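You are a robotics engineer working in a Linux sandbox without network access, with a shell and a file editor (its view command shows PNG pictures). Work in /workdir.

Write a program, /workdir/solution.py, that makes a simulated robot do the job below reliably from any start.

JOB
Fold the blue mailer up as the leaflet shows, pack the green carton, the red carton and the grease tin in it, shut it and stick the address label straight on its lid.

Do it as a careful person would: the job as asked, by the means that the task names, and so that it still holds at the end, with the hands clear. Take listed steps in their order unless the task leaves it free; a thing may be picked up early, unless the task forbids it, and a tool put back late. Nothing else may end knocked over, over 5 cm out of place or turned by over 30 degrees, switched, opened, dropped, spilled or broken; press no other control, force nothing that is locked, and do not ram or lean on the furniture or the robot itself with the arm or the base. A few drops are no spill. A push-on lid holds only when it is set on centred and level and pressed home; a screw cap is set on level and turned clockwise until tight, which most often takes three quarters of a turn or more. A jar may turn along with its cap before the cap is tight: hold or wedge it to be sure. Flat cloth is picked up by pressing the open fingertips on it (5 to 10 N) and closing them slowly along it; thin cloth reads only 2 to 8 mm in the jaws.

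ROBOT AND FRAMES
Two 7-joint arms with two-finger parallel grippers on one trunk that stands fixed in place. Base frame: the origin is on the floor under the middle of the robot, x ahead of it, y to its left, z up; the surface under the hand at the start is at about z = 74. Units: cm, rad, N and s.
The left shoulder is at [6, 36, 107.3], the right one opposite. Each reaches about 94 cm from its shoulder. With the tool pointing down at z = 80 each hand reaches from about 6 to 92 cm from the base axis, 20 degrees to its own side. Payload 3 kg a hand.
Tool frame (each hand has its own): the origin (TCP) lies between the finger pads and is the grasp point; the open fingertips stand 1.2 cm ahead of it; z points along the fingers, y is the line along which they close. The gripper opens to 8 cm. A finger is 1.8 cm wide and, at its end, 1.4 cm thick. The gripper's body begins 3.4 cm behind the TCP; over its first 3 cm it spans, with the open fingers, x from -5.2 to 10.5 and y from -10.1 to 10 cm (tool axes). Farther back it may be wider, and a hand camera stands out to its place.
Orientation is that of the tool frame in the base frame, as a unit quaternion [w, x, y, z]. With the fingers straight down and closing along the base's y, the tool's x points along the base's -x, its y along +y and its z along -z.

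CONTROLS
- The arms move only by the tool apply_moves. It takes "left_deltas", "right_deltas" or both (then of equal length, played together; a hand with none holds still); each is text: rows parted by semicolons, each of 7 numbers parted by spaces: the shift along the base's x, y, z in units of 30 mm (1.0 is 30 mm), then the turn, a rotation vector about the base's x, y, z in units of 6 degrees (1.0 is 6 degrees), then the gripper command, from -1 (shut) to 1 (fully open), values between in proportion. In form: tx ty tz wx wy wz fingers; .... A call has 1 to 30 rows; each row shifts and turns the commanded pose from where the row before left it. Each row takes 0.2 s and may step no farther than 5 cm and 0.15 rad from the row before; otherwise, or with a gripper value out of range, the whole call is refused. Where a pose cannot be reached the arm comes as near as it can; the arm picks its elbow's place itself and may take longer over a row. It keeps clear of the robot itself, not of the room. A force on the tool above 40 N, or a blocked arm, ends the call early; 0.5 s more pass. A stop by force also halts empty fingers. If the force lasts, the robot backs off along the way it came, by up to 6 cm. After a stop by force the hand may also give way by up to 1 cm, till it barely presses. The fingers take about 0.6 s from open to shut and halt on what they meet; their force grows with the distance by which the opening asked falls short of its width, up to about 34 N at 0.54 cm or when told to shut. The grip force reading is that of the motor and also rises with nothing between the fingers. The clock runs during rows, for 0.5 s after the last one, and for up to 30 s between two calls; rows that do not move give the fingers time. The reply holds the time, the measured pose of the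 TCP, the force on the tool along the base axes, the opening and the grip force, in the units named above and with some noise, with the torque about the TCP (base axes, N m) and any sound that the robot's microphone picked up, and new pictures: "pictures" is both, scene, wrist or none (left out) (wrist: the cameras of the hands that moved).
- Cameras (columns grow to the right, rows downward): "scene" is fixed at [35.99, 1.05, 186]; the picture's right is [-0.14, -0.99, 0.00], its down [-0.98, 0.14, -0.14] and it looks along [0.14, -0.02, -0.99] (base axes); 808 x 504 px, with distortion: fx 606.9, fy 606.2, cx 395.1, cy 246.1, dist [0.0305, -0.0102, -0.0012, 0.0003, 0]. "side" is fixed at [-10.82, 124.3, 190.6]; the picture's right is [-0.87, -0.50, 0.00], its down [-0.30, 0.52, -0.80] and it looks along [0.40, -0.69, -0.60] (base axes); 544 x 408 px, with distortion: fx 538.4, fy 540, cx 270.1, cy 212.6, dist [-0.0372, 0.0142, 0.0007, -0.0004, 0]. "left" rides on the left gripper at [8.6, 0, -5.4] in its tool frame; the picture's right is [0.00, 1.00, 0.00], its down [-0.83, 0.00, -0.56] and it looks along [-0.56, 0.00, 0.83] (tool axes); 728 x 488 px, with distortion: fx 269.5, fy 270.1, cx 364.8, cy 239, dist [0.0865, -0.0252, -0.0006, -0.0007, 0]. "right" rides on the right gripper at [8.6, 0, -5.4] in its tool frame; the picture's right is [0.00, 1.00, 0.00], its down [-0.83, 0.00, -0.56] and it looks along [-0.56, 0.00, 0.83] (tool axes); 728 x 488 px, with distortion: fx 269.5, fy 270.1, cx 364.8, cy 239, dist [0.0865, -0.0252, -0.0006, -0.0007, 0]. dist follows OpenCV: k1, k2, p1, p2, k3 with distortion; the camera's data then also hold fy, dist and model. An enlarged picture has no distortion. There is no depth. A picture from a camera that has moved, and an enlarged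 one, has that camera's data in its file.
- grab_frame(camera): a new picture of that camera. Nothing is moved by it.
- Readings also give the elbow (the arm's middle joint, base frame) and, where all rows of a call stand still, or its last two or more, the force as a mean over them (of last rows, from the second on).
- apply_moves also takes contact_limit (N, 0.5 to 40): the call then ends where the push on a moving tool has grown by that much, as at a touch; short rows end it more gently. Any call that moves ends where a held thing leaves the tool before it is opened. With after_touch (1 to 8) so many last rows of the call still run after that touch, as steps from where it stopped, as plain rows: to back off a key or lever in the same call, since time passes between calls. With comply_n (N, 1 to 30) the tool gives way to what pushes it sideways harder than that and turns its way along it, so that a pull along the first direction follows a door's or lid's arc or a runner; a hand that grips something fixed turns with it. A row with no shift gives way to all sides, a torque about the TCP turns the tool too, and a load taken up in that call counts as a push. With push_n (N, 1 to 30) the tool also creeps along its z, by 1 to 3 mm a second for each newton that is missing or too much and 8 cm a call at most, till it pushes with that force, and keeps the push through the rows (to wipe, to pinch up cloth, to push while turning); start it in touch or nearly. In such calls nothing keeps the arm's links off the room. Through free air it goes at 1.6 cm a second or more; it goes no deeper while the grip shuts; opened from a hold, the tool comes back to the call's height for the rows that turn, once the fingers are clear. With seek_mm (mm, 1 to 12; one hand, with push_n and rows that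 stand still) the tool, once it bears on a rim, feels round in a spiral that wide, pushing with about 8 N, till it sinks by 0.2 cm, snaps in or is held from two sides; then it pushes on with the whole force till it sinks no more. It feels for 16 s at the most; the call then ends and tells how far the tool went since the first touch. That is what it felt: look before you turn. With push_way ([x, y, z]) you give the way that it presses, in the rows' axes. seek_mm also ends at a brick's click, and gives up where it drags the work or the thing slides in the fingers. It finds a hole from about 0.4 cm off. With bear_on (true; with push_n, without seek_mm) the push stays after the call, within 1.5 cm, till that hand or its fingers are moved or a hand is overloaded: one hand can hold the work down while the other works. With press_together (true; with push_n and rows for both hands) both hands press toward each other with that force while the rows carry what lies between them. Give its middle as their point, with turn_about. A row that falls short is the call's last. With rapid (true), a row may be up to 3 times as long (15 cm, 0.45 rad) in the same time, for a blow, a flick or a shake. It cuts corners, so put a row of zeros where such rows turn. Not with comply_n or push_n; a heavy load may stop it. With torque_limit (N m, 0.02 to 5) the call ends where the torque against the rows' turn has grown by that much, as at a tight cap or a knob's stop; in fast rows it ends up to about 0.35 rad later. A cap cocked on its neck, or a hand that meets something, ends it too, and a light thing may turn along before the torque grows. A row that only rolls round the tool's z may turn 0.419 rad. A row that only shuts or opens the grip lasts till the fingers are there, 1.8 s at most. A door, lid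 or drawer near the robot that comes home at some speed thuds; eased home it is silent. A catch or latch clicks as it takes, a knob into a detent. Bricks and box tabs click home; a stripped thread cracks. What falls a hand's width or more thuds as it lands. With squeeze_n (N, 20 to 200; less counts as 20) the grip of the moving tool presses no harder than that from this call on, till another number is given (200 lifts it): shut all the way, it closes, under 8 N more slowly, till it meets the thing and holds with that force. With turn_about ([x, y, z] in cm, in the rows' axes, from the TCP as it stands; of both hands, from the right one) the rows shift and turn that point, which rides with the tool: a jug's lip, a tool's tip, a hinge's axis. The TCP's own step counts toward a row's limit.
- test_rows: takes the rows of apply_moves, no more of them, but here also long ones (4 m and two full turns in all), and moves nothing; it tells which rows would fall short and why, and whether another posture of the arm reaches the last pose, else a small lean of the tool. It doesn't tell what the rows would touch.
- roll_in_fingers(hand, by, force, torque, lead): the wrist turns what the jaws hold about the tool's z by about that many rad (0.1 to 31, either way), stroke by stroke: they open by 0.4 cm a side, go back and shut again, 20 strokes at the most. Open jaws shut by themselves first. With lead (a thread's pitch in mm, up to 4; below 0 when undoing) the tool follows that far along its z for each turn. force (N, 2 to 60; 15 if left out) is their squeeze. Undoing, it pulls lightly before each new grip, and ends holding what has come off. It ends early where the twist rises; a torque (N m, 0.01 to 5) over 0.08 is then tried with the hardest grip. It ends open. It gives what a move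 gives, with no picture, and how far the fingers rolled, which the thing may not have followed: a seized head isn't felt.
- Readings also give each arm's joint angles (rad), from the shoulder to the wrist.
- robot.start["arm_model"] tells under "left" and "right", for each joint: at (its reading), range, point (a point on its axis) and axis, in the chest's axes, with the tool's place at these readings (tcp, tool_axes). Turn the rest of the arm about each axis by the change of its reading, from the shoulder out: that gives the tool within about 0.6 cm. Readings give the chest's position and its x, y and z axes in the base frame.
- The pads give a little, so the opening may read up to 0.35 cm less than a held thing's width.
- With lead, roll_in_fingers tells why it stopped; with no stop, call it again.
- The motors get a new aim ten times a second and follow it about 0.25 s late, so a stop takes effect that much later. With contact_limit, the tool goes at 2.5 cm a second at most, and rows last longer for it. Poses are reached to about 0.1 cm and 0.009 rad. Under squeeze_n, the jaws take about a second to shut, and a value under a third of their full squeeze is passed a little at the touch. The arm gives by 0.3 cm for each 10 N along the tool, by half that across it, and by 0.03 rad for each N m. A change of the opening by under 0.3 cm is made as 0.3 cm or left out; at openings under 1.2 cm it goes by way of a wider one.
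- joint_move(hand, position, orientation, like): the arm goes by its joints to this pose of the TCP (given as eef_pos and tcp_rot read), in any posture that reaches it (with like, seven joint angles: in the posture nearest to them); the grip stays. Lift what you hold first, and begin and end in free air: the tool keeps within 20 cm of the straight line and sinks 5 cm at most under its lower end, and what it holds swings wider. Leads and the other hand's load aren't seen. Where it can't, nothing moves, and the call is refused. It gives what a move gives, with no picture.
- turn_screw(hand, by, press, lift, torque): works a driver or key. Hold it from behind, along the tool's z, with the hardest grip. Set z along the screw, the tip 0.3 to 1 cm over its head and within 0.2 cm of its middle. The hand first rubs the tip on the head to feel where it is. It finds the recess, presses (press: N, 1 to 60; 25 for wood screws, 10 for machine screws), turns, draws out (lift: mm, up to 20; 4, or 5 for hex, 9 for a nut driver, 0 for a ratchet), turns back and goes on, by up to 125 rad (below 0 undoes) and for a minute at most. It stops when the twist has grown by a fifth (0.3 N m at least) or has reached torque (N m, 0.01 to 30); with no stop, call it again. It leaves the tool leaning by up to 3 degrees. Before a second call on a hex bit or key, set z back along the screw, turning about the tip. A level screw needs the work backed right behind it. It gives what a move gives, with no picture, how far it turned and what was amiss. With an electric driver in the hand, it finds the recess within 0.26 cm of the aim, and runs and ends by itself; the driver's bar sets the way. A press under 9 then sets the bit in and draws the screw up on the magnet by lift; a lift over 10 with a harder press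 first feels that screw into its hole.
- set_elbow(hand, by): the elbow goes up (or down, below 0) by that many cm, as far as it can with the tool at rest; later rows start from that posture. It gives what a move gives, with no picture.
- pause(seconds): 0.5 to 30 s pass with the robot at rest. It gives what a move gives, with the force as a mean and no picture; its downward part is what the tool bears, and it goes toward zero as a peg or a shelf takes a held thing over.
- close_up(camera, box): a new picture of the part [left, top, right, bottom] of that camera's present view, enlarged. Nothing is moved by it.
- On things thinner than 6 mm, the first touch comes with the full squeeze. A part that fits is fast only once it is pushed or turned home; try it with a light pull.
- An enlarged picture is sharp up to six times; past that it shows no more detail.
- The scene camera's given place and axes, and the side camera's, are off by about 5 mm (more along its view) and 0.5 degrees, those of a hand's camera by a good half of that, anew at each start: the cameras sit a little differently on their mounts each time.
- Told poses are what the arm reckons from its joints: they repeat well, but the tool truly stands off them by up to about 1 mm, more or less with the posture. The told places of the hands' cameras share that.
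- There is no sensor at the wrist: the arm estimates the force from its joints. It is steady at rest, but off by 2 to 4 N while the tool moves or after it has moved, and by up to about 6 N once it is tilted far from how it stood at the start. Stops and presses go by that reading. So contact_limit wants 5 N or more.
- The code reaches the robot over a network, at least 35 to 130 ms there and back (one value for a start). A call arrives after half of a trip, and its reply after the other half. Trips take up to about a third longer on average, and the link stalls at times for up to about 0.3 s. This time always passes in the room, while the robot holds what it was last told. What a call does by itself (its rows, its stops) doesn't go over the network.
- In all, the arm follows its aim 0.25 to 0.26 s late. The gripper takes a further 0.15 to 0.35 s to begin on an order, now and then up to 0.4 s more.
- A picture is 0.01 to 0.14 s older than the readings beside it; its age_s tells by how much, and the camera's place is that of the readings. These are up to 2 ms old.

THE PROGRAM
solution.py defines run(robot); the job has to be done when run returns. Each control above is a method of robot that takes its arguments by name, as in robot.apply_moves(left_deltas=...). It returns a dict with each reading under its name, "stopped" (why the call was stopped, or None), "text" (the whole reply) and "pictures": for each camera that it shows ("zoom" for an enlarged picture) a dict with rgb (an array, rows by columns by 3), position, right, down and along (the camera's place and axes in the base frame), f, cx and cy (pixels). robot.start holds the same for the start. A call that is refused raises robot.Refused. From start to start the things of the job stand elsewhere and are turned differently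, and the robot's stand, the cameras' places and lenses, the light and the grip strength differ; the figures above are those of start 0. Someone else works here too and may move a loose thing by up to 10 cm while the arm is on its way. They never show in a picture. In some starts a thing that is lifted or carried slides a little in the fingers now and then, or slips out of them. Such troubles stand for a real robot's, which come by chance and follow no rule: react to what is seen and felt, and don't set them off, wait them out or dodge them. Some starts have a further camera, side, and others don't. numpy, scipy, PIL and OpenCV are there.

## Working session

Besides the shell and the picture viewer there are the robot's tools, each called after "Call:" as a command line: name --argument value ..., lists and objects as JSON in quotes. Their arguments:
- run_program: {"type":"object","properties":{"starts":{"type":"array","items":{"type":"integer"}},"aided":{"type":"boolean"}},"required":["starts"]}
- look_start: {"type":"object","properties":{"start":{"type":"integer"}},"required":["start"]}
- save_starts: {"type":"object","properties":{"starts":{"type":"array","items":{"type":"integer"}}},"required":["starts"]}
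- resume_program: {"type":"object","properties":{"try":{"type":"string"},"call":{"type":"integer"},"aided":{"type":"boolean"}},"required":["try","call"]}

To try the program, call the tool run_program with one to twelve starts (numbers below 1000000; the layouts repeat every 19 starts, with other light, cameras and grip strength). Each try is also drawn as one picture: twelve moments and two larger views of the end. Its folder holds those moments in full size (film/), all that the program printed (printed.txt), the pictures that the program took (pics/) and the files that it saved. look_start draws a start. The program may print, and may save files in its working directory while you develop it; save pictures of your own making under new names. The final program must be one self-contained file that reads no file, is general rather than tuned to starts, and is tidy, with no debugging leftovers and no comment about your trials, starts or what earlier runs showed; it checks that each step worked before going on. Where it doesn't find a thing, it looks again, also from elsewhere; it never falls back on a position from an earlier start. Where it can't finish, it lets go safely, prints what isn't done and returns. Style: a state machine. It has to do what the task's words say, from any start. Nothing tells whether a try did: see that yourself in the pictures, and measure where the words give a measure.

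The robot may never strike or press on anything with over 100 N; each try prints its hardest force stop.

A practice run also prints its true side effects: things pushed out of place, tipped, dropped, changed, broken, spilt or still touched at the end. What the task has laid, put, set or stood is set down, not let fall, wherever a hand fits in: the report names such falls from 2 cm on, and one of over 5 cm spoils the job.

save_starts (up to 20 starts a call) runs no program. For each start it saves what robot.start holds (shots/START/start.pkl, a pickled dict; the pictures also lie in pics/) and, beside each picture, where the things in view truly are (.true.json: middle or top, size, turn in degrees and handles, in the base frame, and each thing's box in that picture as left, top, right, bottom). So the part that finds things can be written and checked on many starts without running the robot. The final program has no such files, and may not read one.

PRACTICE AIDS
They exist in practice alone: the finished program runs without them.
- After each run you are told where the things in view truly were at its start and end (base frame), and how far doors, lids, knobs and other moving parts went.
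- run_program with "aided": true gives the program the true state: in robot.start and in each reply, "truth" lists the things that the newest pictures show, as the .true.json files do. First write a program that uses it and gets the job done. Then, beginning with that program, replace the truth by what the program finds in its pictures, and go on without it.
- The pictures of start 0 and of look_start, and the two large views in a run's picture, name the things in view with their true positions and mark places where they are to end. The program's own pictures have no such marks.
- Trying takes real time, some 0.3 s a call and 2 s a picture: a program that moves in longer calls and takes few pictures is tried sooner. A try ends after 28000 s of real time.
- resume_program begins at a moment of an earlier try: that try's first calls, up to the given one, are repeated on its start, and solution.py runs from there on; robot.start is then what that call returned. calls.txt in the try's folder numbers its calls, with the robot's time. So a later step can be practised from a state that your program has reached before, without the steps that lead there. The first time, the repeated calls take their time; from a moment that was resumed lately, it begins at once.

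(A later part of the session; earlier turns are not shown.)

```bash
cd /workdir && ls && ls dev && cat dev/b.sh && cat dev/lib.py
```

```text
dev
pics
runs
shots
solution.py
start0
v
b.sh
c1.py
e1.py
e10.py
e11.py
e12.py
e13.py
e14.py
e15.py
e16.py
e17.py
e2.py
e3.py
e4.py
e5.py
e6.py
e7.py
e8.py
e9.py
geo.py
geo1.py
last.sh
lay.py
lib.py
mont.py
st.py
vis.py
#!/bin/bash
cat /workdir/dev/lib.py /workdir/dev/geo.py "$@" > /workdir/solution.py
import numpy as np, json, cv2, time
from scipy.spatial.transform import Rotation as Rot
np.set_printoptions(precision=2,suppress=True,linewidth=200)
LOG=open('log.txt','w')
def log(*a):
    print(*a,file=LOG); LOG.flush()
def save(name,p):
    cv2.imwrite(name+'.png',p['rgb'][:,:,::-1])
    json.dump({k:(v.tolist() if hasattr(v,'tolist') else v) for k,v in p.items() if k!='rgb'},open(name+'.json','w'))
def q2R(q): return Rot.from_quat([q[1],q[2],q[3],q[0]]).as_matrix()
def R2q(R):
    q=Rot.from_matrix(R).as_quat(); return [float(q[3]),float(q[0]),float(q[1]),float(q[2])]
def rv(v): return Rot.from_rotvec(v).as_matrix()
def Rx(d): return rv([np.radians(d),0,0])
def Ry(d): return rv([0,np.radians(d),0])
def Rz(d): return rv([0,0,np.radians(d)])
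def unit(v): v=np.array(v,float); return v/np.linalg.norm(v)
def frame(z,x=None,y=None):
    z=unit(z)
    if x is not None:
        y=unit(np.cross(z,x)); x=np.cross(y,z)
    else:
        x=unit(np.cross(y,z)); y=np.cross(z,x)
    return np.array([x,y,z]).T
DOWN=np.array([[-1,0,0],[0,1,0],[0,0,-1.]])
A=lambda *a: np.array(a,float)
class Halt(Exception): pass
class Bot:
    strict=True
    def __init__(s,robot):
        s.r=robot; s.s=dict(robot.start); s.n=0
        s.cmd={h:s.pose(h) for h in('left','right')}
        s.g={h:s.s[h+'_opening'] for h in('left','right')}
        s.truth={}
        s.upd(robot.start)
    def upd(s,r):
        s.s.update({k:v for k,v in r.items()})
        for t in r.get('truth') or []: s.truth[t['name']]=t
    def pose(s,h): return np.array(s.s[h+'_eef_pos'],float),q2R(s.s[h+'_tcp_rot'])
    def call(s,name,**k):
        r=getattr(s.r,name)(**k); s.n+=1; s.upd(r); return r
    def move(s,step=3.0,ang=0.12,**k):
        """left=[(p,R,opening[,nrows]),...]"""
        paths={h:k.pop(h) for h in('left','right') if h in k}
        for h in paths:
            if isinstance(paths[h],tuple): paths[h]=[paths[h]]
        n=max(len(p) for p in paths.values())
        cur={h:s.cmd[h] for h in paths}; g=dict(s.g); seq={h:[] for h in paths}
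        for i in range(n):
            m=1; tg={}
            for h,pa in paths.items():
                w=pa[min(i,len(pa)-1)]
                p=cur[h][0] if w[0] is None else np.array(w[0],float)
                R=cur[h][1] if len(w)<2 or w[1] is None else w[1]
                if len(w)>2 and w[2] is not None: g[h]=w[2]
                wv=Rot.from_matrix(R@cur[h][1].T).as_rotvec()
                m=max(m,int(np.ceil(np.linalg.norm(p-cur[h][0])/step-1e-6)),int(np.ceil(np.linalg.norm(wv)/ang-1e-6)))
                if len(w)>3 and i<len(pa): m=max(m,w[3])
                tg[h]=(p,R,wv)
            for h,(p,R,wv) in tg.items():
                for j in range(1,m+1):
                    seq[h].append((cur[h][0]+(p-cur[h][0])*j/m, rv(wv*j/m)@cur[h][1], g[h]))
                cur[h]=(p,R)
        N=len(next(iter(seq.values())))
        for a in range(0,N,30):
            args=dict(k)
            for h in paths:
                p0,R0=s.cmd[h]; rows=[]
                for p,R,gg in seq[h][a:a+30]:
                    w=np.round(Rot.from_matrix(R@R0.T).as_rotvec(),4); R=rv(w)@R0; p=p0+np.round(p-p0,2)
                    rows.append(' '.join('%.5f'%x for x in list((p-p0)/3)+list(np.degrees(w)/6)+[min(1,max(-1,gg/4-1))]))
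                    p0,R0=p,R; s.g[h]=gg
                s.cmd[h]=(p0,R0); args[h+'_deltas']=';'.join(rows)
            r=s.call('apply_moves',**args)
            ex=[l for l in r['text'].split('\n') if not l.startswith(('left_','right_','chest','clock','stopped','stops so far')) and 'joints allow' not in l]
            log('#%d t=%.1f'%(s.n,r['clock']),*['| %s err %s %.3f F %s o %.2f g %.1f'%(h[0],np.array(r[h+'_eef_pos'])-s.cmd[h][0],np.linalg.norm(Rot.from_matrix(s.pose(h)[1]@s.cmd[h][1].T).as_rotvec()),r[h+'_force'],r[h+'_opening'],r[h+'_grip_force']) for h in paths],(r['stopped'] or '')[:95],*[e[-130:] for e in ex])
            s.bad=bool(r['stopped']) or 'out of reach' in r['text'] or any(np.linalg.norm(s.pose(h)[0]-s.cmd[h][0])>.45+.035*np.linalg.norm(r[h+'_force']) for h in paths)
            if s.bad:
                for h in paths: s.cmd[h]=s.pose(h)
                if s.strict and not k.get('contact_limit'): raise Halt()
                break
        return r
    def snap(s,cam,name=None):
        p=s.call('grab_frame',camera=cam)['pictures'][cam]
        if name: save(name,p)
        return p
    def zoom(s,cam,box,name=None):
        p=s.call('close_up',camera=cam,box=[int(x) for x in box])['pictures']['zoom']
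        if name: save(name,p)
        return p
    def zoom_at(s,cam,P,rad,name=None):
        c=s.r.start['pictures'][cam] if cam in s.r.start.get('pictures',{}) and cam in('scene','side') else None
        if c is None:
            if cam in('scene','side'):
                if not hasattr(s,'c_'+cam): setattr(s,'c_'+cam,s.snap(cam))
                c=getattr(s,'c_'+cam)
            else:
                p,R=s.pose(cam); c=dict(position=p+R@A(8.6,0,-5.4),right=R@A(0,1,0),down=R@A(-.83,0,-.56),along=R@A(-.56,0,.83),f=269.5,cx=364.8,cy=239,rgb=np.zeros((488,728)))
        d=np.array(P)-c['position']; z=d@c['along']; x=c['cx']+c['f']*(d@c['right'])/z; y=c['cy']+c['f']*(d@c['down'])/z; r=c['f']*rad/z
        H,W=c['rgb'].shape[:2]
        return s.zoom(cam,[max(0,x-r*1.4),max(0,y-r),min(W,x+r*1.4),min(H,y+r)],name)
PIV={'back wall':(0,5.66),'front wall':(0,-5.66),'left outer wall':(-9.83,0),'right outer wall':(9.83,0)}
FLAT={'back wall':(0,5.66),'front wall':(0,-5.66),'left outer wall':(-9.83,0),'right outer wall':(9.83,0),
 'left inner wall':(-17.41,0),'right inner wall':(17.41,0),'left wall top':(-16.73,0),'right wall top':(16.73,0),'lid':(0,12.59),'tuck flap':(0,23.53),
 'left back ear':(-9.48,9.19),'right back ear':(9.48,9.19),'left front ear':(-9.48,-9.19),'right front ear':(9.48,-9.19),'left lid wing':(-8.7,17.9),'right lid wing':(8.7,17.9)}
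class Fr:
    def __init__(s,x,y,yaw,z=74.0): s.o=A(x,y,z); s.R=Rz(yaw); s.yaw=yaw
    def p(s,*a): return s.o+s.R@(A(*a) if len(a)==3 else np.array(a[0],float))
    def inv(s,p): return s.R.T@(np.array(p)-s.o)
    def tip(s,tip,R,g=None,n=1,off=(0,0,1.2)):
        """waypoint that puts the tool point off at tip (mailer frame)"""
        Rb=s.R@R
        return (s.p(tip)-Rb@A(*off),Rb,g,n)
def truth_frame(b,flat=False):
    m=b.truth['blue mailer']; P=[(0,0)]; Q=[m['centre'][:2]]
    for n,uv in (FLAT if flat else PIV).items():
        t=b.truth.get('blue mailer '+n)
        if t: P.append(uv); Q.append(t['pivot'][:2])
    P=np.array(P,float);Q=np.array(Q,float); a=P-P.mean(0); c=Q-Q.mean(0)
    w=30.0
    yaw=np.degrees(np.arctan2((a[:,0]*c[:,1]-a[:,1]*c[:,0]).sum()+w*np.sin(np.radians(m['yaw'])),(a*c).sum()+w*np.cos(np.radians(m['yaw']))))
    o=Q.mean(0)-Rz(yaw)[:2,:2]@P.mean(0)
    return Fr(o[0],o[1],yaw)
SHORT={'back wall':'B','front wall':'F','left outer wall':'Lo','right outer wall':'Ro','left inner wall':'Li','right inner wall':'Ri','left wall top':'Lt','right wall top':'Rt','lid':'lid','tuck flap':'tuck','left back ear':'LB','right back ear':'RB','left front ear':'LF','right front ear':'RF','left lid wing':'Lw','right lid wing':'Rw'}
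def state(b,cams=('scene',),name=None,tag=''):
    b.truth={}
    for c in cams: b.snap(c,name and name+'_'+c)
    m=b.truth.get('blue mailer')
    log('   STATE',tag,name or '',m and (m['centre'],m['yaw'],m['tilt']),' '.join('%s=%g'%(SHORT[n],b.truth['blue mailer '+n]['now']) for n in SHORT if 'blue mailer '+n in b.truth and abs(b.truth['blue mailer '+n]['now'])>0.4))
# hand orientations in the mailer frame, named for the side that the camera stands on
def H(cam,lean=(0,0)):
    x={'F':A(0,-1,0),'B':A(0,1,0),'L':A(-1,0,0),'R':A(1,0,0)}[cam]
    R=frame(A(0,0,-1),x=x)
    return Ry(lean[0])@Rx(-lean[1])@R
def tipof(b,M,h,off=(0,0,1.2)): return M.inv(b.pose(h)[0]+b.pose(h)[1]@A(*off))
def angs(b): return ' '.join('%s=%g'%(SHORT[n],b.truth['blue mailer '+n]['now']) for n in SHORT if 'blue mailer '+n in b.truth and abs(b.truth['blue mailer '+n]['now'])>0.4)
def peek(b,cam,name=None,tag='',at=None,rad=10):
    b.truth={}
    if at is None: b.snap(cam,name)
    else: b.zoom_at(cam,at,rad,name)
    m=b.truth.get('blue mailer')
    log('      >>',name or '',tag,m and (m['centre'],m['yaw'],m['tilt']),angs(b))
sin=lambda d: np.sin(np.radians(d))
cos=lambda d: np.cos(np.radians(d))

def run(robot):
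    b=Bot(robot)
    try: main(b)
    except Halt:
        log('HALT'); peek(b,'scene','halt')
```

```bash
cd /workdir && cat dev/geo.py && cat dev/st.py && cat dev/e14.py
```

```text
# ---- panel model (flat coordinates, cm)
CARD=.3
def _mir(P): return [(-u,v) for u,v in P]
def _sym(P): return P+_mir(P)[::-1]
PANEL={'floor':(None,None,None,_sym([(9.83,-5.66),(9.83,5.66)])),
 'F':('floor',(0,-5.66),(0,-1),_sym([(9.58,-5.66),(9.58,-12.56)])),
 'B':('floor',(0,5.66),(0,1),_sym([(9.58,5.66),(9.58,12.6)])),
 'lid':('B',(0,12.59),(0,1),_sym([(8.8,12.59),(8.8,23.58)])),
 'tuck':('lid',(0,23.53),(0,1),_sym([(8.26,23.53),(8.26,27.7),(7.6,29.2),(6.1,29.88)]))}
for _s,_n in((1,'R'),(-1,'L')):
    _m=(lambda P:P) if _s>0 else _mir
    PANEL[_n+'o']=('floor',(9.83*_s,0),(_s,0),_m([(9.83,-5.8),(16.85,-5.8),(16.85,5.8),(9.83,5.8)]))
    PANEL[_n+'t']=(_n+'o',(16.73*_s,0),(_s,0),_m([(16.73,-5.42),(17.41,-5.4),(17.41,5.4),(16.73,5.42)]))
    PANEL[_n+'i']=(_n+'t',(17.41*_s,0),(_s,0),_m([(17.41,-5.4),(24.16,-5.1),(24.16,5.1),(17.41,5.4)]))
    PANEL[_n+'F']=('F',(9.48*_s,0),(_s,0),_m([(9.48,-12.38),(12.3,-12.2),(14.8,-10.8),(14.8,-6.35),(14.35,-5.96),(9.48,-5.96)]))
    PANEL[_n+'B']=('B',(9.48*_s,0),(_s,0),_m([(9.48,12.38),(12.3,12.2),(14.8,10.8),(14.8,6.35),(14.35,5.96),(9.48,5.96)]))
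    PANEL[_n+'w']=('lid',(8.7*_s,0),(_s,0),_m([(8.7,12.83),(9.7,12.95),(10.7,13.35),(11.8,14.05),(12.9,15.1),(13.9,16.3),(14.72,17.5),(14.72,20.8),(8.7,22.93)]))
UP=A(0,0,1)
def placed(name,ang):
    """R,t that take flat coordinates of this panel to the mailer frame"""
    par,piv,out,_=PANEL[name]
    if par is None: return np.eye(3),np.zeros(3)
    R,t=placed(par,ang); p=A(*piv,CARD/2)
    Q=rv(np.cross(A(*out,0),UP)*np.radians(ang.get(name,0)))
    return R@Q,t+R@(p-Q@p)
def spot(name,ang,u,v,z=0):
    R,t=placed(name,ang); return R@A(u,v,z)+t
def finger_pts(g,sides):
    z=np.arange(1.28,-2.6,-.1)
    hx=np.interp(-z,[-1.28,-.93,.67,2.57],[.55,.87,.87,1.0]); th=np.interp(-z,[.67,2.57],[1.45,2.8])
    return np.array([[sx*hx[i],s*(g/2+k*th[i]),z[i]] for i in range(len(z)) for s in sides for sx in(-1,1) for k in(0,1)])
def touch(name,ang,R,g,sides,w,r,L,gap=0):
    """TCP (mailer frame) at which the fingers touch the outer face; the tip's nearest corner is r from the hinge, its middle at w along it"""
    _,piv,out,_=PANEL[name]; out=A(*out,0); al=np.abs(np.cross(out,UP))
    Q,t=placed(name,ang); P=finger_pts(g,sides)@R.T@Q   # flat coordinates, relative to the TCP
    n=4*len(sides); pr=A(*piv,0)@out
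    rad=P@out; a=r-rad[:n].min(); rad=rad+a
    p=out*(pr+a)+al*(w-(P[:n]@al).mean())-UP*(P[rad<=L,2].max()+gap)
    return Q@p+t
def hand_pts(g):
    def box(x,y,z,s=.6):
        G=np.stack(np.meshgrid(*[np.linspace(a,b,max(2,int((b-a)/s)+1)) for a,b in(x,y,z)],indexing='ij'),-1)
        m=np.ones(G.shape[:3],bool); m[1:-1,1:-1,1:-1]=False; return G[m]
    a=np.linspace(0,6.28,40)
    return {'finger':finger_pts(g,(1,-1)),'body':box((-2.2,2.2),(-10.2,10.2),(-11,-3.4)),'block':box((-5.3,-2.2),(-1.5,1.5),(-9.2,-4.6)),
      'cam':np.vstack([box((7.4,11.1),(-2.2,2.2),(-9.5,-6.3)),box((8.5,9.8),(-2.2,2.2),(-6.3,-5.2)),box((2,8),(-1,1),(-11.5,-9.5))]),
      'link7':np.array([[4.6*np.cos(t),4.6*np.sin(t),z] for t in a for z in np.arange(-26,-11,1.)])}
def dist_panel(name,ang,P):
    R,t=placed(name,ang); q=(P-t)@R; poly=np.array(PANEL[name][3]); a=poly; e=np.roll(poly,-1,0)-a
    d=q[:,None,:2]-a; k=np.clip((d*e).sum(-1)/(e*e).sum(-1),0,1); de=np.linalg.norm(d-k[...,None]*e,axis=-1).min(1)
    cr=e[:,0]*d[...,1]-e[:,1]*d[...,0]; ins=(cr>=0).all(1)|(cr<=0).all(1)
    return np.hypot(np.where(ins,0,de),np.maximum(0,np.abs(q[:,2]-.15)-.15))
def clear(p,R,g,ang,lim=1.0):
    out=[]
    for part,P in hand_pts(g).items():
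        P=P@R.T+p
        if P[:,2].min()<lim and part!='finger': out.append('%s-table %.1f'%(part,P[:,2].min()))
        for n in PANEL:
            d=dist_panel(n,ang,P).min()
            if d<lim: out.append('%s-%s %.1f'%(part,n,d))
    return ' '.join(out)
def hand(az,lean=0,roll=0):
    """tool down, camera toward azimuth az (0 = +u, -90 = front); lean toward the camera; roll leans toward az+90"""
    return Rz(az)@Rx(-roll)@Ry(lean)@frame(A(0,0,-1),x=A(1,0,0))
def wp(M,p,R,g=None,n=1): return (M.p(p),M.R@R,g,n)
def down(f,z0,zend): # slow approach
    n=int(np.ceil((z0+.4-zend)/.05))
    return [f(z0+3),f(z0+.9),f(z0+.4,3),f(z0+.4,1),f(zend,n)]
EDGES={0:28.5,1:25.5,2:38,3:24,4:29.5,5:29,6:43.5,7:34,8:40,9:29,10:40,11:25.5,12:39.5,13:39.5,14:34.5,15:39,16:34,17:34.5,18:40}
CENTRES=[(46.0,2.7),(43.3,-1),(50.7,-6.4),(35.5,7.5),(41.6,-3.1),(46.9,9.5),(56.3,16.5),(51,11.7),(56.4,8.1),(46,3.1),(56.6,-2.1),(38,4.2),(55.1,-4.8),(52.3,-2),(51.8,-2.1),(58.1,-3),(47.3,5.5),(46.3,6.4),(51.8,-6.1)]
class Fm:
    def __init__(s,x,y,yaw,side=1,z=74.0):
        s.o=A(x,y,z); s.yaw=yaw; s.s=side; s.R=Rz(yaw)@np.diag([side,1,1]); s.T=np.diag([1,side,1])
        s.work,s.aid=('right','left') if side>0 else ('left','right')
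    def side(s,side): return Fm(s.o[0],s.o[1],s.yaw,side,s.o[2])
    def p(s,*a): return s.o+s.R@(A(*a) if len(a)==3 else np.array(a[0],float))
    def inv(s,p): return s.R.T@(np.array(p)-s.o)
    def wp(s,w): return (s.p(w[0]),s.R@w[1]@s.T)+tuple(w[2:])
def tip(p,R,g=None,n=1,off=(0,0,1.28)): return (np.array(p,float)-R@A(*off),R,g,n)
def go(b,M,work=None,aid=None,**k):
    for h,ws in ((M.work,work),(M.aid,aid)):
        if ws is not None: k[h]=[M.wp(w) for w in ([ws] if isinstance(ws,tuple) else ws)]
    return b.move(**k)
def where(b,M,h,off=(0,0,1.28)):
    p,R=b.pose(h); return M.inv(p+R@M.T@A(*off))
def park(b):
    b.move(left=(A(35,50,102),Rz(-90)@hand(180)),right=(A(35,-50,102),Rz(-90)@hand(0)),step=4.5,ang=.14)
def find(b,side=1,name=None,flat=False):
    b.truth={}; b.snap('scene',name); F=truth_frame(b,flat)
    log('   FIND',F.o,round(F.yaw,1),angs(b))
    return Fm(F.o[0],F.o[1],F.yaw,side)
def push_to_edge(b,M,edge):
    need=(M.p(6.5,-12.56,0)[0]-edge+3.2)/M.R[0,1]
    log('need',need)
    if need<.7: return
    off=(0,1.45,1.28)
    f=lambda s,v,z,n=1: tip((18.5*s,v,z),hand(90+90*s),0,n,(0,-1.45*s,1.28))
    f=lambda s,v,z,n=1: tip((18.5*s,v+1.45,z),hand(90-90*s),0,n)
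    go(b,M,f(1,6.5,10),f(-1,6.5,10))
    go(b,M,down(lambda z,n=1:f(1,6.5,z,n),0,-.15),down(lambda z,n=1:f(-1,6.5,z,n),0,-.15))
    z=[where(b,M,h)[2]+.07 for h in(M.work,M.aid)]; log(z)
    n=int(need/.4)+3
    go(b,M,*[[f(s,6.5,zz,2),f(s,5.35-need,zz,n),f(s,6-need,.3,2),f(s,6-need,10)] for s,zz in zip((1,-1),z)])
def press(b,M,u,v,az,lean,depth=.45,g=8,z=.3,**k):
    R=hand(az,lean); d=A(cos(az),sin(az),0); off=((.55 if lean<5 else .85)*np.sign(lean),0,1.28); z0=z-.15*(abs(lean)>5)
    f=lambda zz,n=1: tip(A(u,v,zz)+d*np.sign(lean)*.25*min(0,zz-z0),R,g,n,off)
    go(b,M,aid=[f(12)],**k)
    go(b,M,aid=down(f,z0,z0-.15-depth))
    return [f(z0+.5,3),f(12)]
def front_wall(b,M):
    up=press(b,M,-2.5,1.9,90,22,work=tip((6.5,-16,6),hand(-90,17),0))
    def f(t,ln,r,n=3,gap=0):
        R=hand(-90,ln); return (touch('F',{'F':t},R,0,(1,-1),6.5,r,6.9,gap),R,0,n)
    R=hand(-90,17)
    e=lambda t,d,n=3,back=0: tip(A(6.5,-5.66-6.9*cos(t)-back,6.9*sin(t)),R,0,n,(-.87,0,1.28-d))
    go(b,M,[e(0,-3,1,2),e(0,1.9,2,1),e(0,1.9,2,.3),e(8,1.7,4),e(20,1.45,3),e(30,1.25),e(45,1.0)]); peek(b,M.aid)
    go(b,M,[e(60,1.2)]+[f(t,ln,5.5,3) for t,ln in ((75,22),(90,25),(110,30),(125,30),(135,30),(139,30))]); peek(b,M.aid)
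    b.call('pause',seconds=15)
    go(b,M,[f(t,ln,5.5,2) for t,ln in ((120,30),(100,25),(85,20),(70,15))]+[tip((8,-10,12),hand(-90,5))])
    go(b,M,tip((16,-5,18),hand(-45)),up)
    peek(b,M.aid,None,'rest')
def grip_pose(F,lean=25,u=-6.0,r=5.5):
    R=Rx(90-F)@hand(180,lean)
    return spot('F',{'F':F},u,-5.66-r,.15),R
def grip_front(b,M,F,lean=25,u=-6.0,**k):
    p,R=grip_pose(F,lean,u)
    go(b,M,aid=[(p+A(0,0,9),R,4)],**k)
    go(b,M,aid=[(p+A(0,0,3),R,4),(p,R,4,3),(p,R,0,5)])
    return p,R
def carry(b,M,N,p,R):
    go(b,M,aid=(p+A(0,0,3.5),R,0,4))
    go(b,N,aid=[(p+A(0,0,3.5),R,0),(p+A(0,0,.5),R,0,3),(p,R,0,4)],step=2,ang=.06)
def let_go(b,M,p,R,**k):
    go(b,M,aid=[(p,R,3.5,5),(p+A(0,0,9),R,3.5)],**k)
def back_wall(b,M):
    up=press(b,M,2,-.3,-90,10,work=tip((14,22,10),hand(-19.5),0))
    R=hand(-19.5); nrm=Rz(-19.5)@A(0,1,0); P=A(11,22.12,0); off=(0,1.45,1.28); H0=A(0,5.66,0)
    f=lambda c,t,z,n=1: tip(H0+A(0,0,z)+Rx(t)@(P-c*nrm-H0),R,0,n,off)
    go(b,M,down(lambda z,n=1:f(-.7,0,z,n),0,-.15))
    z0=where(b,M,M.work,off)[2]+.06; log(z0)
    go(b,M,[f(-.7,0,z0,2),f(-.1,0,z0,3),f(.35,0,z0,9)]); peek(b,M.work)
    for t in (2,5,10,17,25,32):
        go(b,M,f(.35+t*.006,t,z0,4)); peek(b,M.work,None,t)
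    b.call('pause',seconds=5)
    go(b,M,[f(.45,20,z0,4),f(.4,15,z0,3),f(-1.5,12,z0,3),tip((19,21,8),hand(0),0)]); peek(b,'scene','rest1','rest')
    return up
def main(b):
    c=b.truth['blue mailer']['centre']; lay=int(np.argmin([np.hypot(c[0]-x,c[1]-y) for x,y in CENTRES])); edge=EDGES[lay]
    park(b); M=find(b,flat=True); M=M.side(1 if M.yaw<-90 else -1); y0=M.o[1]
    push_to_edge(b,M,edge)
    M=find(b,M.s,flat=True)
    front_wall(b,M)
    park(b); M=find(b,1)
    p,R=grip_front(b,M,81,10,-3.5)
    N=Fm(max(48,edge+9),y0,-90); carry(b,M,N,p,R); let_go(b,N,p,R)
    M=find(b,1 if y0<5 else -1)
    back_wall(b,M)
    peek(b,'scene','end')
```

View /workdir/start0/pics/000_scene.png

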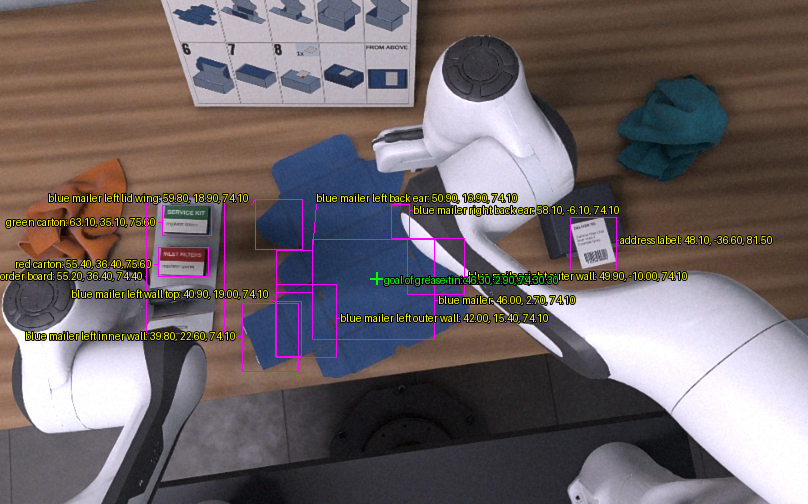

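View /workdir/v/blank.png

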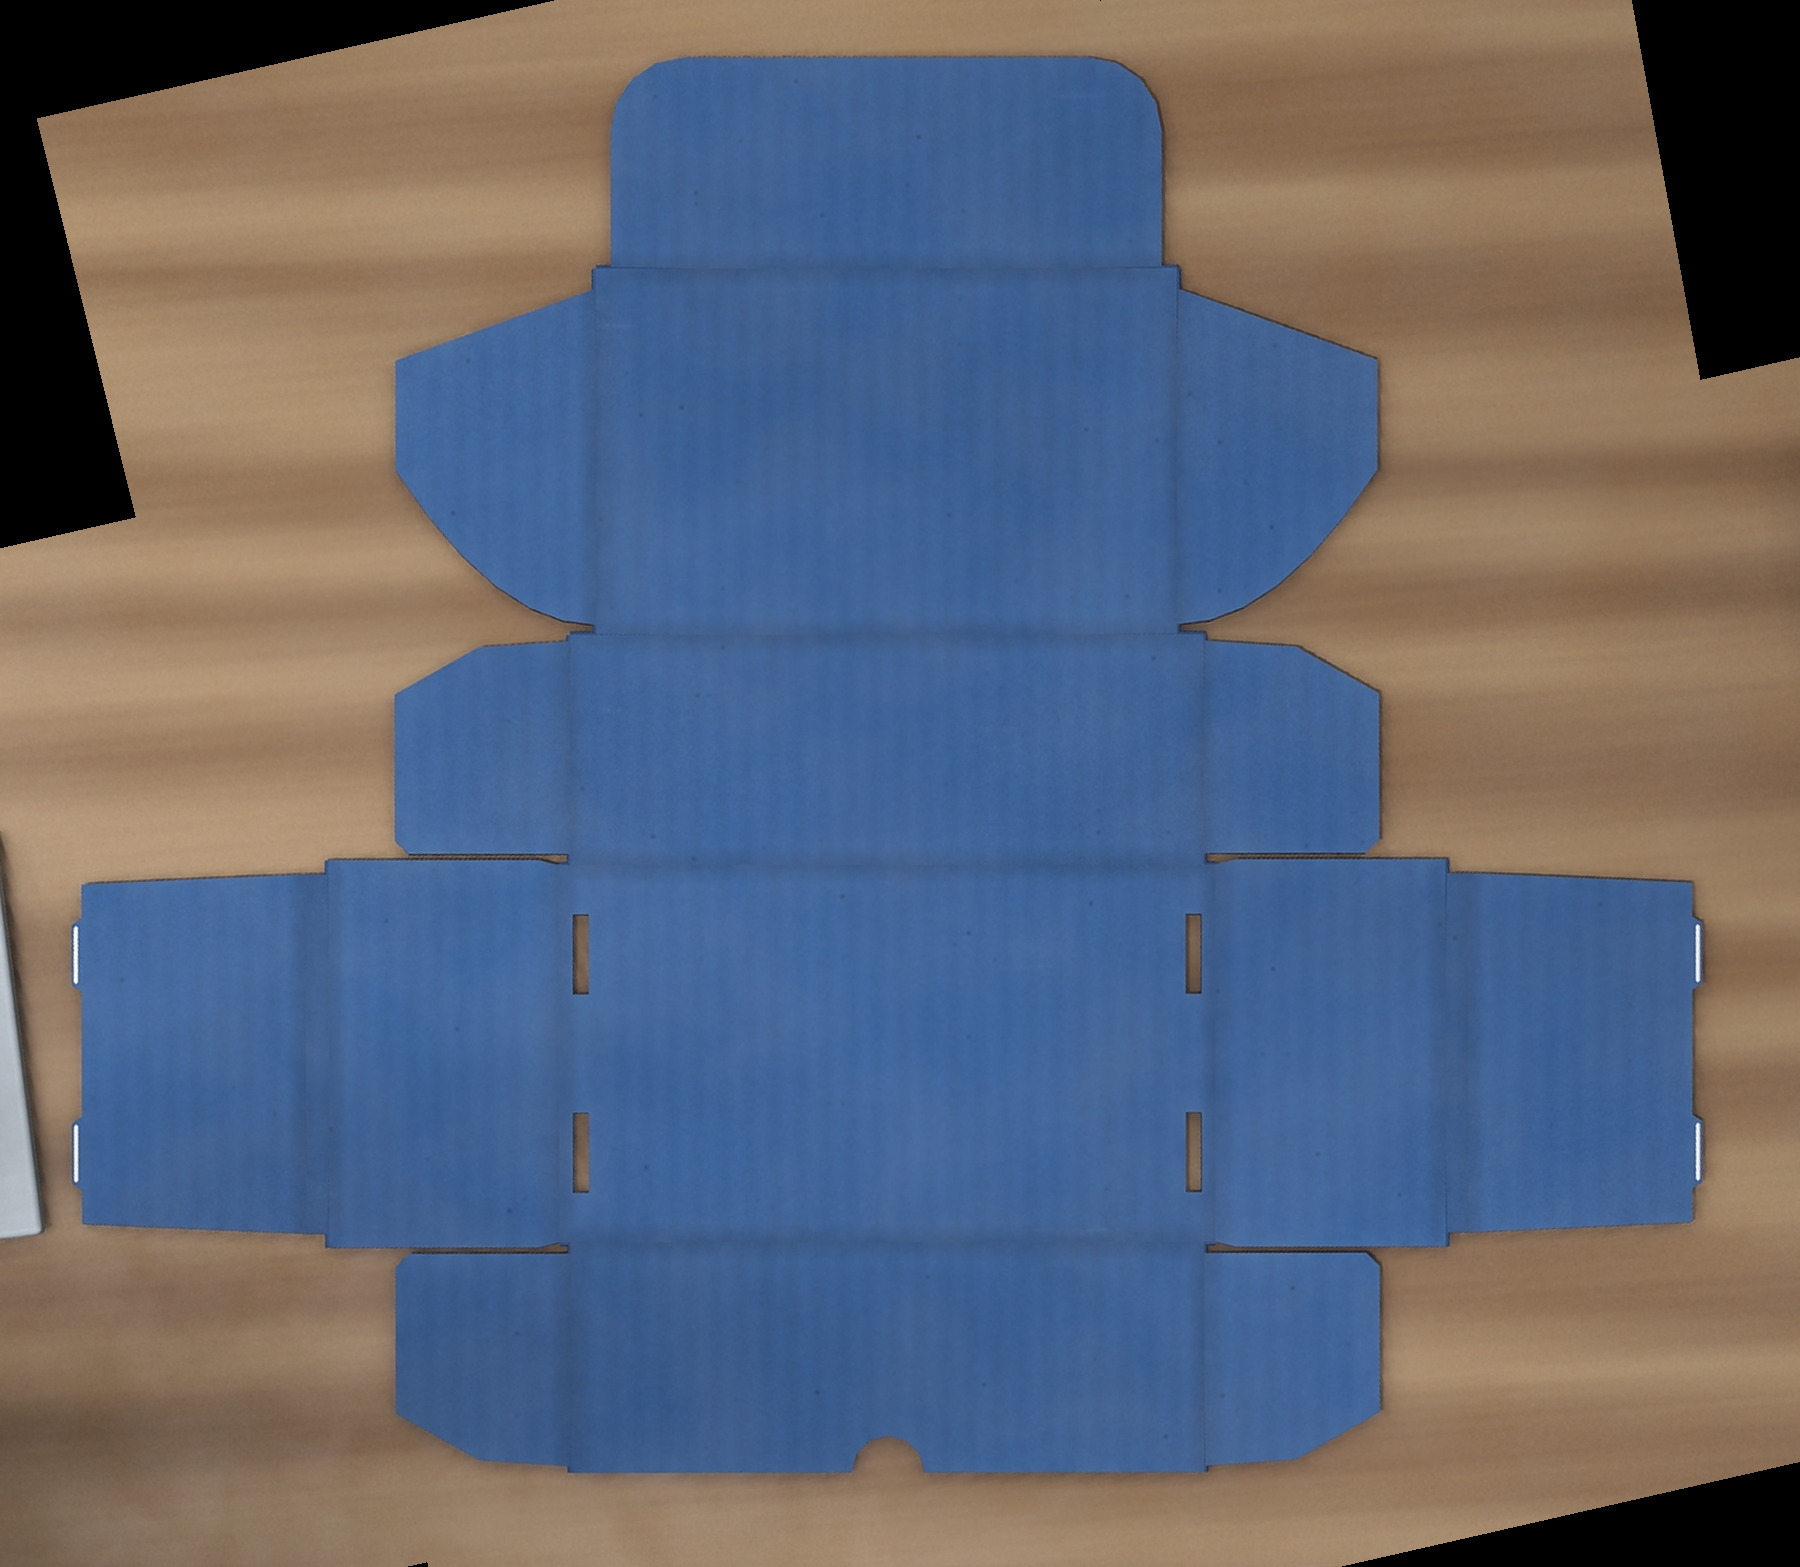

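```bash
cd /workdir && ls v | head -80; ls runs | tail -5; cat runs/043*/log.txt | cut -c1-220; cat dev/vis.py dev/lay.py dev/c1.py
```

```text
b_right.png
b_zoom0.png
b_zoom1.png
b_zoom2.png
b_zoom3.png
b_zoom4.png
blank.png
m1.png
m2.png
039_start8
040_start0
041_start8
042_start0
043_start0
#1 t=3.8 | l err [-0.05 -0.01 -0.  ] 0.003 F [-0.3, 0.2, -1.3] o 7.99 g 0.0 | r err [0.04 0.01 0.01] 0.005 F [1.1, -0.2, 1.4] o 7.99 g 0.0 
   FIND [45.96  2.73 74.  ] -72.7 
need 7.056454753831411
#3 t=7.9 | l err [-0.05 -0.01 -0.03] 0.003 F [-0.6, -0.1, -1.0] o 0.00 g 26.3 | r err [0.08 0.02 0.01] 0.004 F [0.8, 0.9, 0.2] o 0.00 g 24.8 
#4 t=12.3 | l err [-0.03 -0.07  0.09] 0.002 F [-0.4, -0.6, 2.6] o 0.00 g 26.5 | r err [ 0.07 -0.    0.15] 0.004 F [-0.3, -1.0, 2.7] o 0.00 g 24.7 
[np.float64(0.010002560832269303), np.float64(0.07001280411011351)]
#5 t=18.6 | l err [-0.02  0.02  0.02] 0.002 F [0.8, -0.5, -2.7] o 0.00 g 26.0 | r err [0.03 0.04 0.06] 0.004 F [-0.6, 0.4, 0.5] o 0.00 g 24.7 
   FIND [39.4   0.64 74.  ] -72.6 
#7 t=22.7 | l err [-0.02 -0.01  0.  ] 0.005 F [0.3, 1.2, -1.2] o 0.00 g 26.3 | r err [0.08 0.02 0.01] 0.002 F [0.4, -1.2, 1.4] o 7.99 g 0.1 
#8 t=28.9 | r err [0.19 0.09 0.75] 0.007 F [-2.7, -3.4, 18.3] o 7.99 g 0.0 
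#9 t=33.3 | l err [-0.05 -0.01  0.01] 0.006 F [-1.8, 1.0, -4.2] o 0.00 g 26.5 
      >>   ([39.5, 0.7, 74.1], -73.0, 0) F=43.7
#11 t=38.2 | l err [-0.15 -0.08  0.09] 0.003 F [-5.7, -0.4, -0.2] o 0.00 g 27.0 
      >>   ([39.5, 0.7, 74.1], -73.0, 0) F=136.4 LF=-3.1 RF=-3.1
#14 t=56.6 | l err [-0.07 -0.03  0.02] 0.002 F [1.0, 0.3, -2.7] o 0.00 g 27.3 
#15 t=59.5 | l err [ 0.04  0.   -0.05] 0.003 F [-0.1, 0.2, -0.8] o 0.00 g 26.7 | r err [0.05 0.01 0.  ] 0.005 F [-0.2, 0.2, -0.6] o 7.99 g 0.0 
      >>  rest ([39.5, 0.7, 74.1], -73.0, 0) F=81.2 LF=-1.1 RF=-1.1
#17 t=63.1 | l err [-0.02  0.04  0.01] 0.004 F [0.2, -0.4, -0.5] o 0.00 g 26.5 | r err [ 0.02  0.05 -0.06] 0.005 F [0.4, 0.0, 1.0] o 7.99 g 0.1 
   FIND [39.5  0.7 74. ] -73.0 RF=-1.1
#19 t=67.4 | l err [-0.05 -0.06  0.04] 0.006 F [-0.7, 1.0, -0.9] o 4.00 g 0.1 
#20 t=70.7 | l err [-0.06  0.02 -0.04] 0.004 F [0.3, 0.3, -2.4] o 0.29 g 34.0 
#21 t=72.1 | l err [-0.04  0.02 -0.07] 0.003 F [0.4, 0.3, -2.9] o 0.29 g 34.0 
#22 t=75.3 | l err [ 0.05 -0.02 -0.01] 0.005 F [0.4, -0.7, 0.6] o 0.29 g 34.2 
#23 t=77.9 | l err [ 0.03 -0.01  0.  ] 0.004 F [0.4, -0.4, -2.3] o 3.47 g 0.1 
   FIND [48.02  2.72 74.  ] -90.0 F=80.9 LF=-1.1 RF=-1.1
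#25 t=83.1 | l err [ 0.02 -0.05  0.  ] 0.005 F [-0.9, 1.4, -0.7] o 7.99 g 0.0 | r err [ 0.03 -0.03  0.01] 0.003 F [0.9, 0.1, 0.4] o 0.00 g 22.5 
#26 t=89.3 | l err [-0.09 -0.1   0.68] 0.007 F [-4.8, 4.2, 16.8] o 7.97 g 0.1 
#27 t=93.7 | r err [-0.01 -0.07  0.18] 0.003 F [1.8, -1.1, -0.6] o 0.00 g 22.5 
0.08832626124941839
#28 t=97.1 | r err [ 0.16 -0.16  0.08] 0.006 F [5.5, -2.2, -1.5] o 0.00 g 21.9 
      >>   ([48.1, 2.7, 74.1], -90.0, 0) F=80.9 RF=-1.1
#30 t=98.6 | r err [ 0.18 -0.14  0.1 ] 0.006 F [5.7, -1.6, -1.8] o 0.00 g 21.8 
      >>  2 ([48.1, 2.7, 74.1], -90.0, 0) B=1.4 F=80.9 lid=0.9 RF=-1.1 Rw=0.8
#32 t=100.1 | r err [ 0.15 -0.14  0.06] 0.006 F [5.3, -0.4, -1.2] o 0.00 g 22.6 
      >>  5 ([48.1, 2.7, 74.1], -90.0, 0) B=3.2 F=80.9 lid=2.3 RF=-1.1 Rw=2
#34 t=101.6 | r err [ 0.15 -0.16  0.1 ] 0.006 F [5.6, -1.2, -0.9] o 0.00 g 21.5 
      >>  10 ([48.1, 2.7, 74.1], -90.0, 0) B=6.5 F=80.9 lid=4.9 RF=-1.1 Rw=4.1
#36 t=103.1 | r err [ 0.16 -0.17  0.11] 0.006 F [5.5, -0.8, -1.0] o 0.00 g 21.3 
      >>  17 ([48.1, 2.7, 74.1], -90.0, 0) B=10.8 F=80.9 lid=8.8 RF=-1.1 Rw=6.9
#38 t=104.5 | r err [ 0.18 -0.18  0.1 ] 0.006 F [5.4, -0.7, -0.9] o 0.00 g 21.2 
      >>  25 ([48.1, 2.7, 74.1], -90.0, 0) B=16.4 F=80.9 lid=11.9 RF=-1.1 Rw=9.1
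#40 t=106.0 | r err [ 0.15 -0.2   0.17] 0.006 F [3.9, -1.7, -0.3] o 0.00 g 22.0 
      >>  32 ([48.1, 2.7, 74.1], -90.0, 0) B=22.6 F=80.9 lid=13.1 RF=-1.1 Rw=9.7
#43 t=115.6 | r err [ 0.03 -0.08 -0.09] 0.003 F [0.8, -0.8, -0.5] o 0.00 g 22.0 
      >> rest1 rest ([48.1, 2.7, 74.1], -90.0, 0) B=6.3 F=80.9 LF=-1.1 RF=-1.1 Rw=1.3
      >> end  ([48.1, 2.7, 74.1], -90.0, 0) B=6.3 F=80.9 LF=-1.1 RF=-1.1 Rw=1.3
import numpy as np, cv2, json, pickle
def load(path):
    c=json.load(open(path+'.json')); c={k:(np.array(v) if isinstance(v,list) else v) for k,v in c.items()}
    c['rgb']=cv2.imread(path+'.png')[:,:,::-1].copy(); return c
def project(c,P):
    d=np.asarray(P,float)-c['position']; z=d@c['along']; x=d@c['right']/z; y=d@c['down']/z
    if c.get('dist') is not None:
        k1,k2,p1,p2,k3=c['dist']; r=x*x+y*y; g=1+r*(k1+r*(k2+r*k3))
        x,y=x*g+2*p1*x*y+p2*(r+2*x*x), y*g+p1*(r+2*y*y)+2*p2*x*y
    return np.stack([c['cx']+c['f']*x,c['cy']+c.get('fy',c['f'])*y],-1)
def rect(c,o,eu,ev,ur,vr,res):
    u=np.arange(ur[0],ur[1],res); v=np.arange(vr[1],vr[0],-res)
    P=np.array(o)+u[None,:,None]*np.array(eu)+v[:,None,None]*np.array(ev)
    m=project(c,P).astype(np.float32)
    return cv2.remap(c['rgb'],m[...,0],m[...,1],cv2.INTER_CUBIC)
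import sys,glob; sys.path.insert(0,'/workdir/dev')
from vis import *
def things(i):
    th={}
    for f in glob.glob(f'/workdir/shots/{i}/pics/*.true.json'):
        for t in json.load(open(f))['things']: th[t['name']]=t
    return th
EDGE={0:28.5,1:25.5,2:38,3:24,4:29.5,5:29,6:43.5,7:34,8:40,9:29,10:40,11:25.5,12:39.5,13:39.5,14:34.5,15:39,16:34,17:34.5,18:40}
if __name__=='__main__':
  for i in range(19):
    th=things(i); s=''
    for n in ('blue mailer','order board','address label'):
        t=th.get(n)
        s+=' | %s'%(t and (t['centre'][:2],t['yaw']),)
    b=th.get('order board')
    if b:
        a=np.radians(b['yaw']); s+=' board ymin %.1f'%(b['centre'][1]-abs(np.sin(a))*6-abs(np.cos(a))*12.5)
    print(i,EDGE[i],s,th['blue mailer']['size'])
print(hand(0), hand(0)@A(0,1,0), hand(-90,20)[:,2], hand(0,0,20)[:,2])
print('front')
for t,az,ln in ((45,0,0),(55,-30,5),(65,-60,12),(75,-90,20),(90,-90,25),(110,-90,30),(138,-90,30)):
    ang={'F':t}; R=hand(az,ln); p=touch('F',ang,R,0,(1,-1),2.6,5.7,6.9); print(t,p,clear(p,R,0,ang))
print('back')
for t,az,ln in ((40,0,10),(50,0,25),(70,0,30),(90,0,30),(110,0,30),(125,0,30),(138,0,30)):
    ang={'F':82,'B':t}; R=hand(az,ln); p=touch('Rw',ang,R,0,(1,-1),21.0,2.3,6); print(t,p,clear(p,R,0,ang))
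print('RF ear')
for e in (0,20,45,70,90,110,125):
    ang={'F':82,'B':82,'RF':e}; R=hand(-90); p=touch('RF',ang,R,8,(-1,),-9.2,3.8,5.3); print(e,p,clear(p,R,8,ang))
print('RB ear')
for e,az,ln in ((0,0,35),(20,-20,35),(45,-45,35),(70,-70,30),(90,-90,25),(110,-90,25),(125,-90,25)):
    ang={'F':82,'B':82,'RF':70,'RB':e}; R=hand(az,ln); p=touch('RB',ang,R,8,(1,),9.2,3.8,5.3); print(e,p,clear(p,R,8,ang))
```

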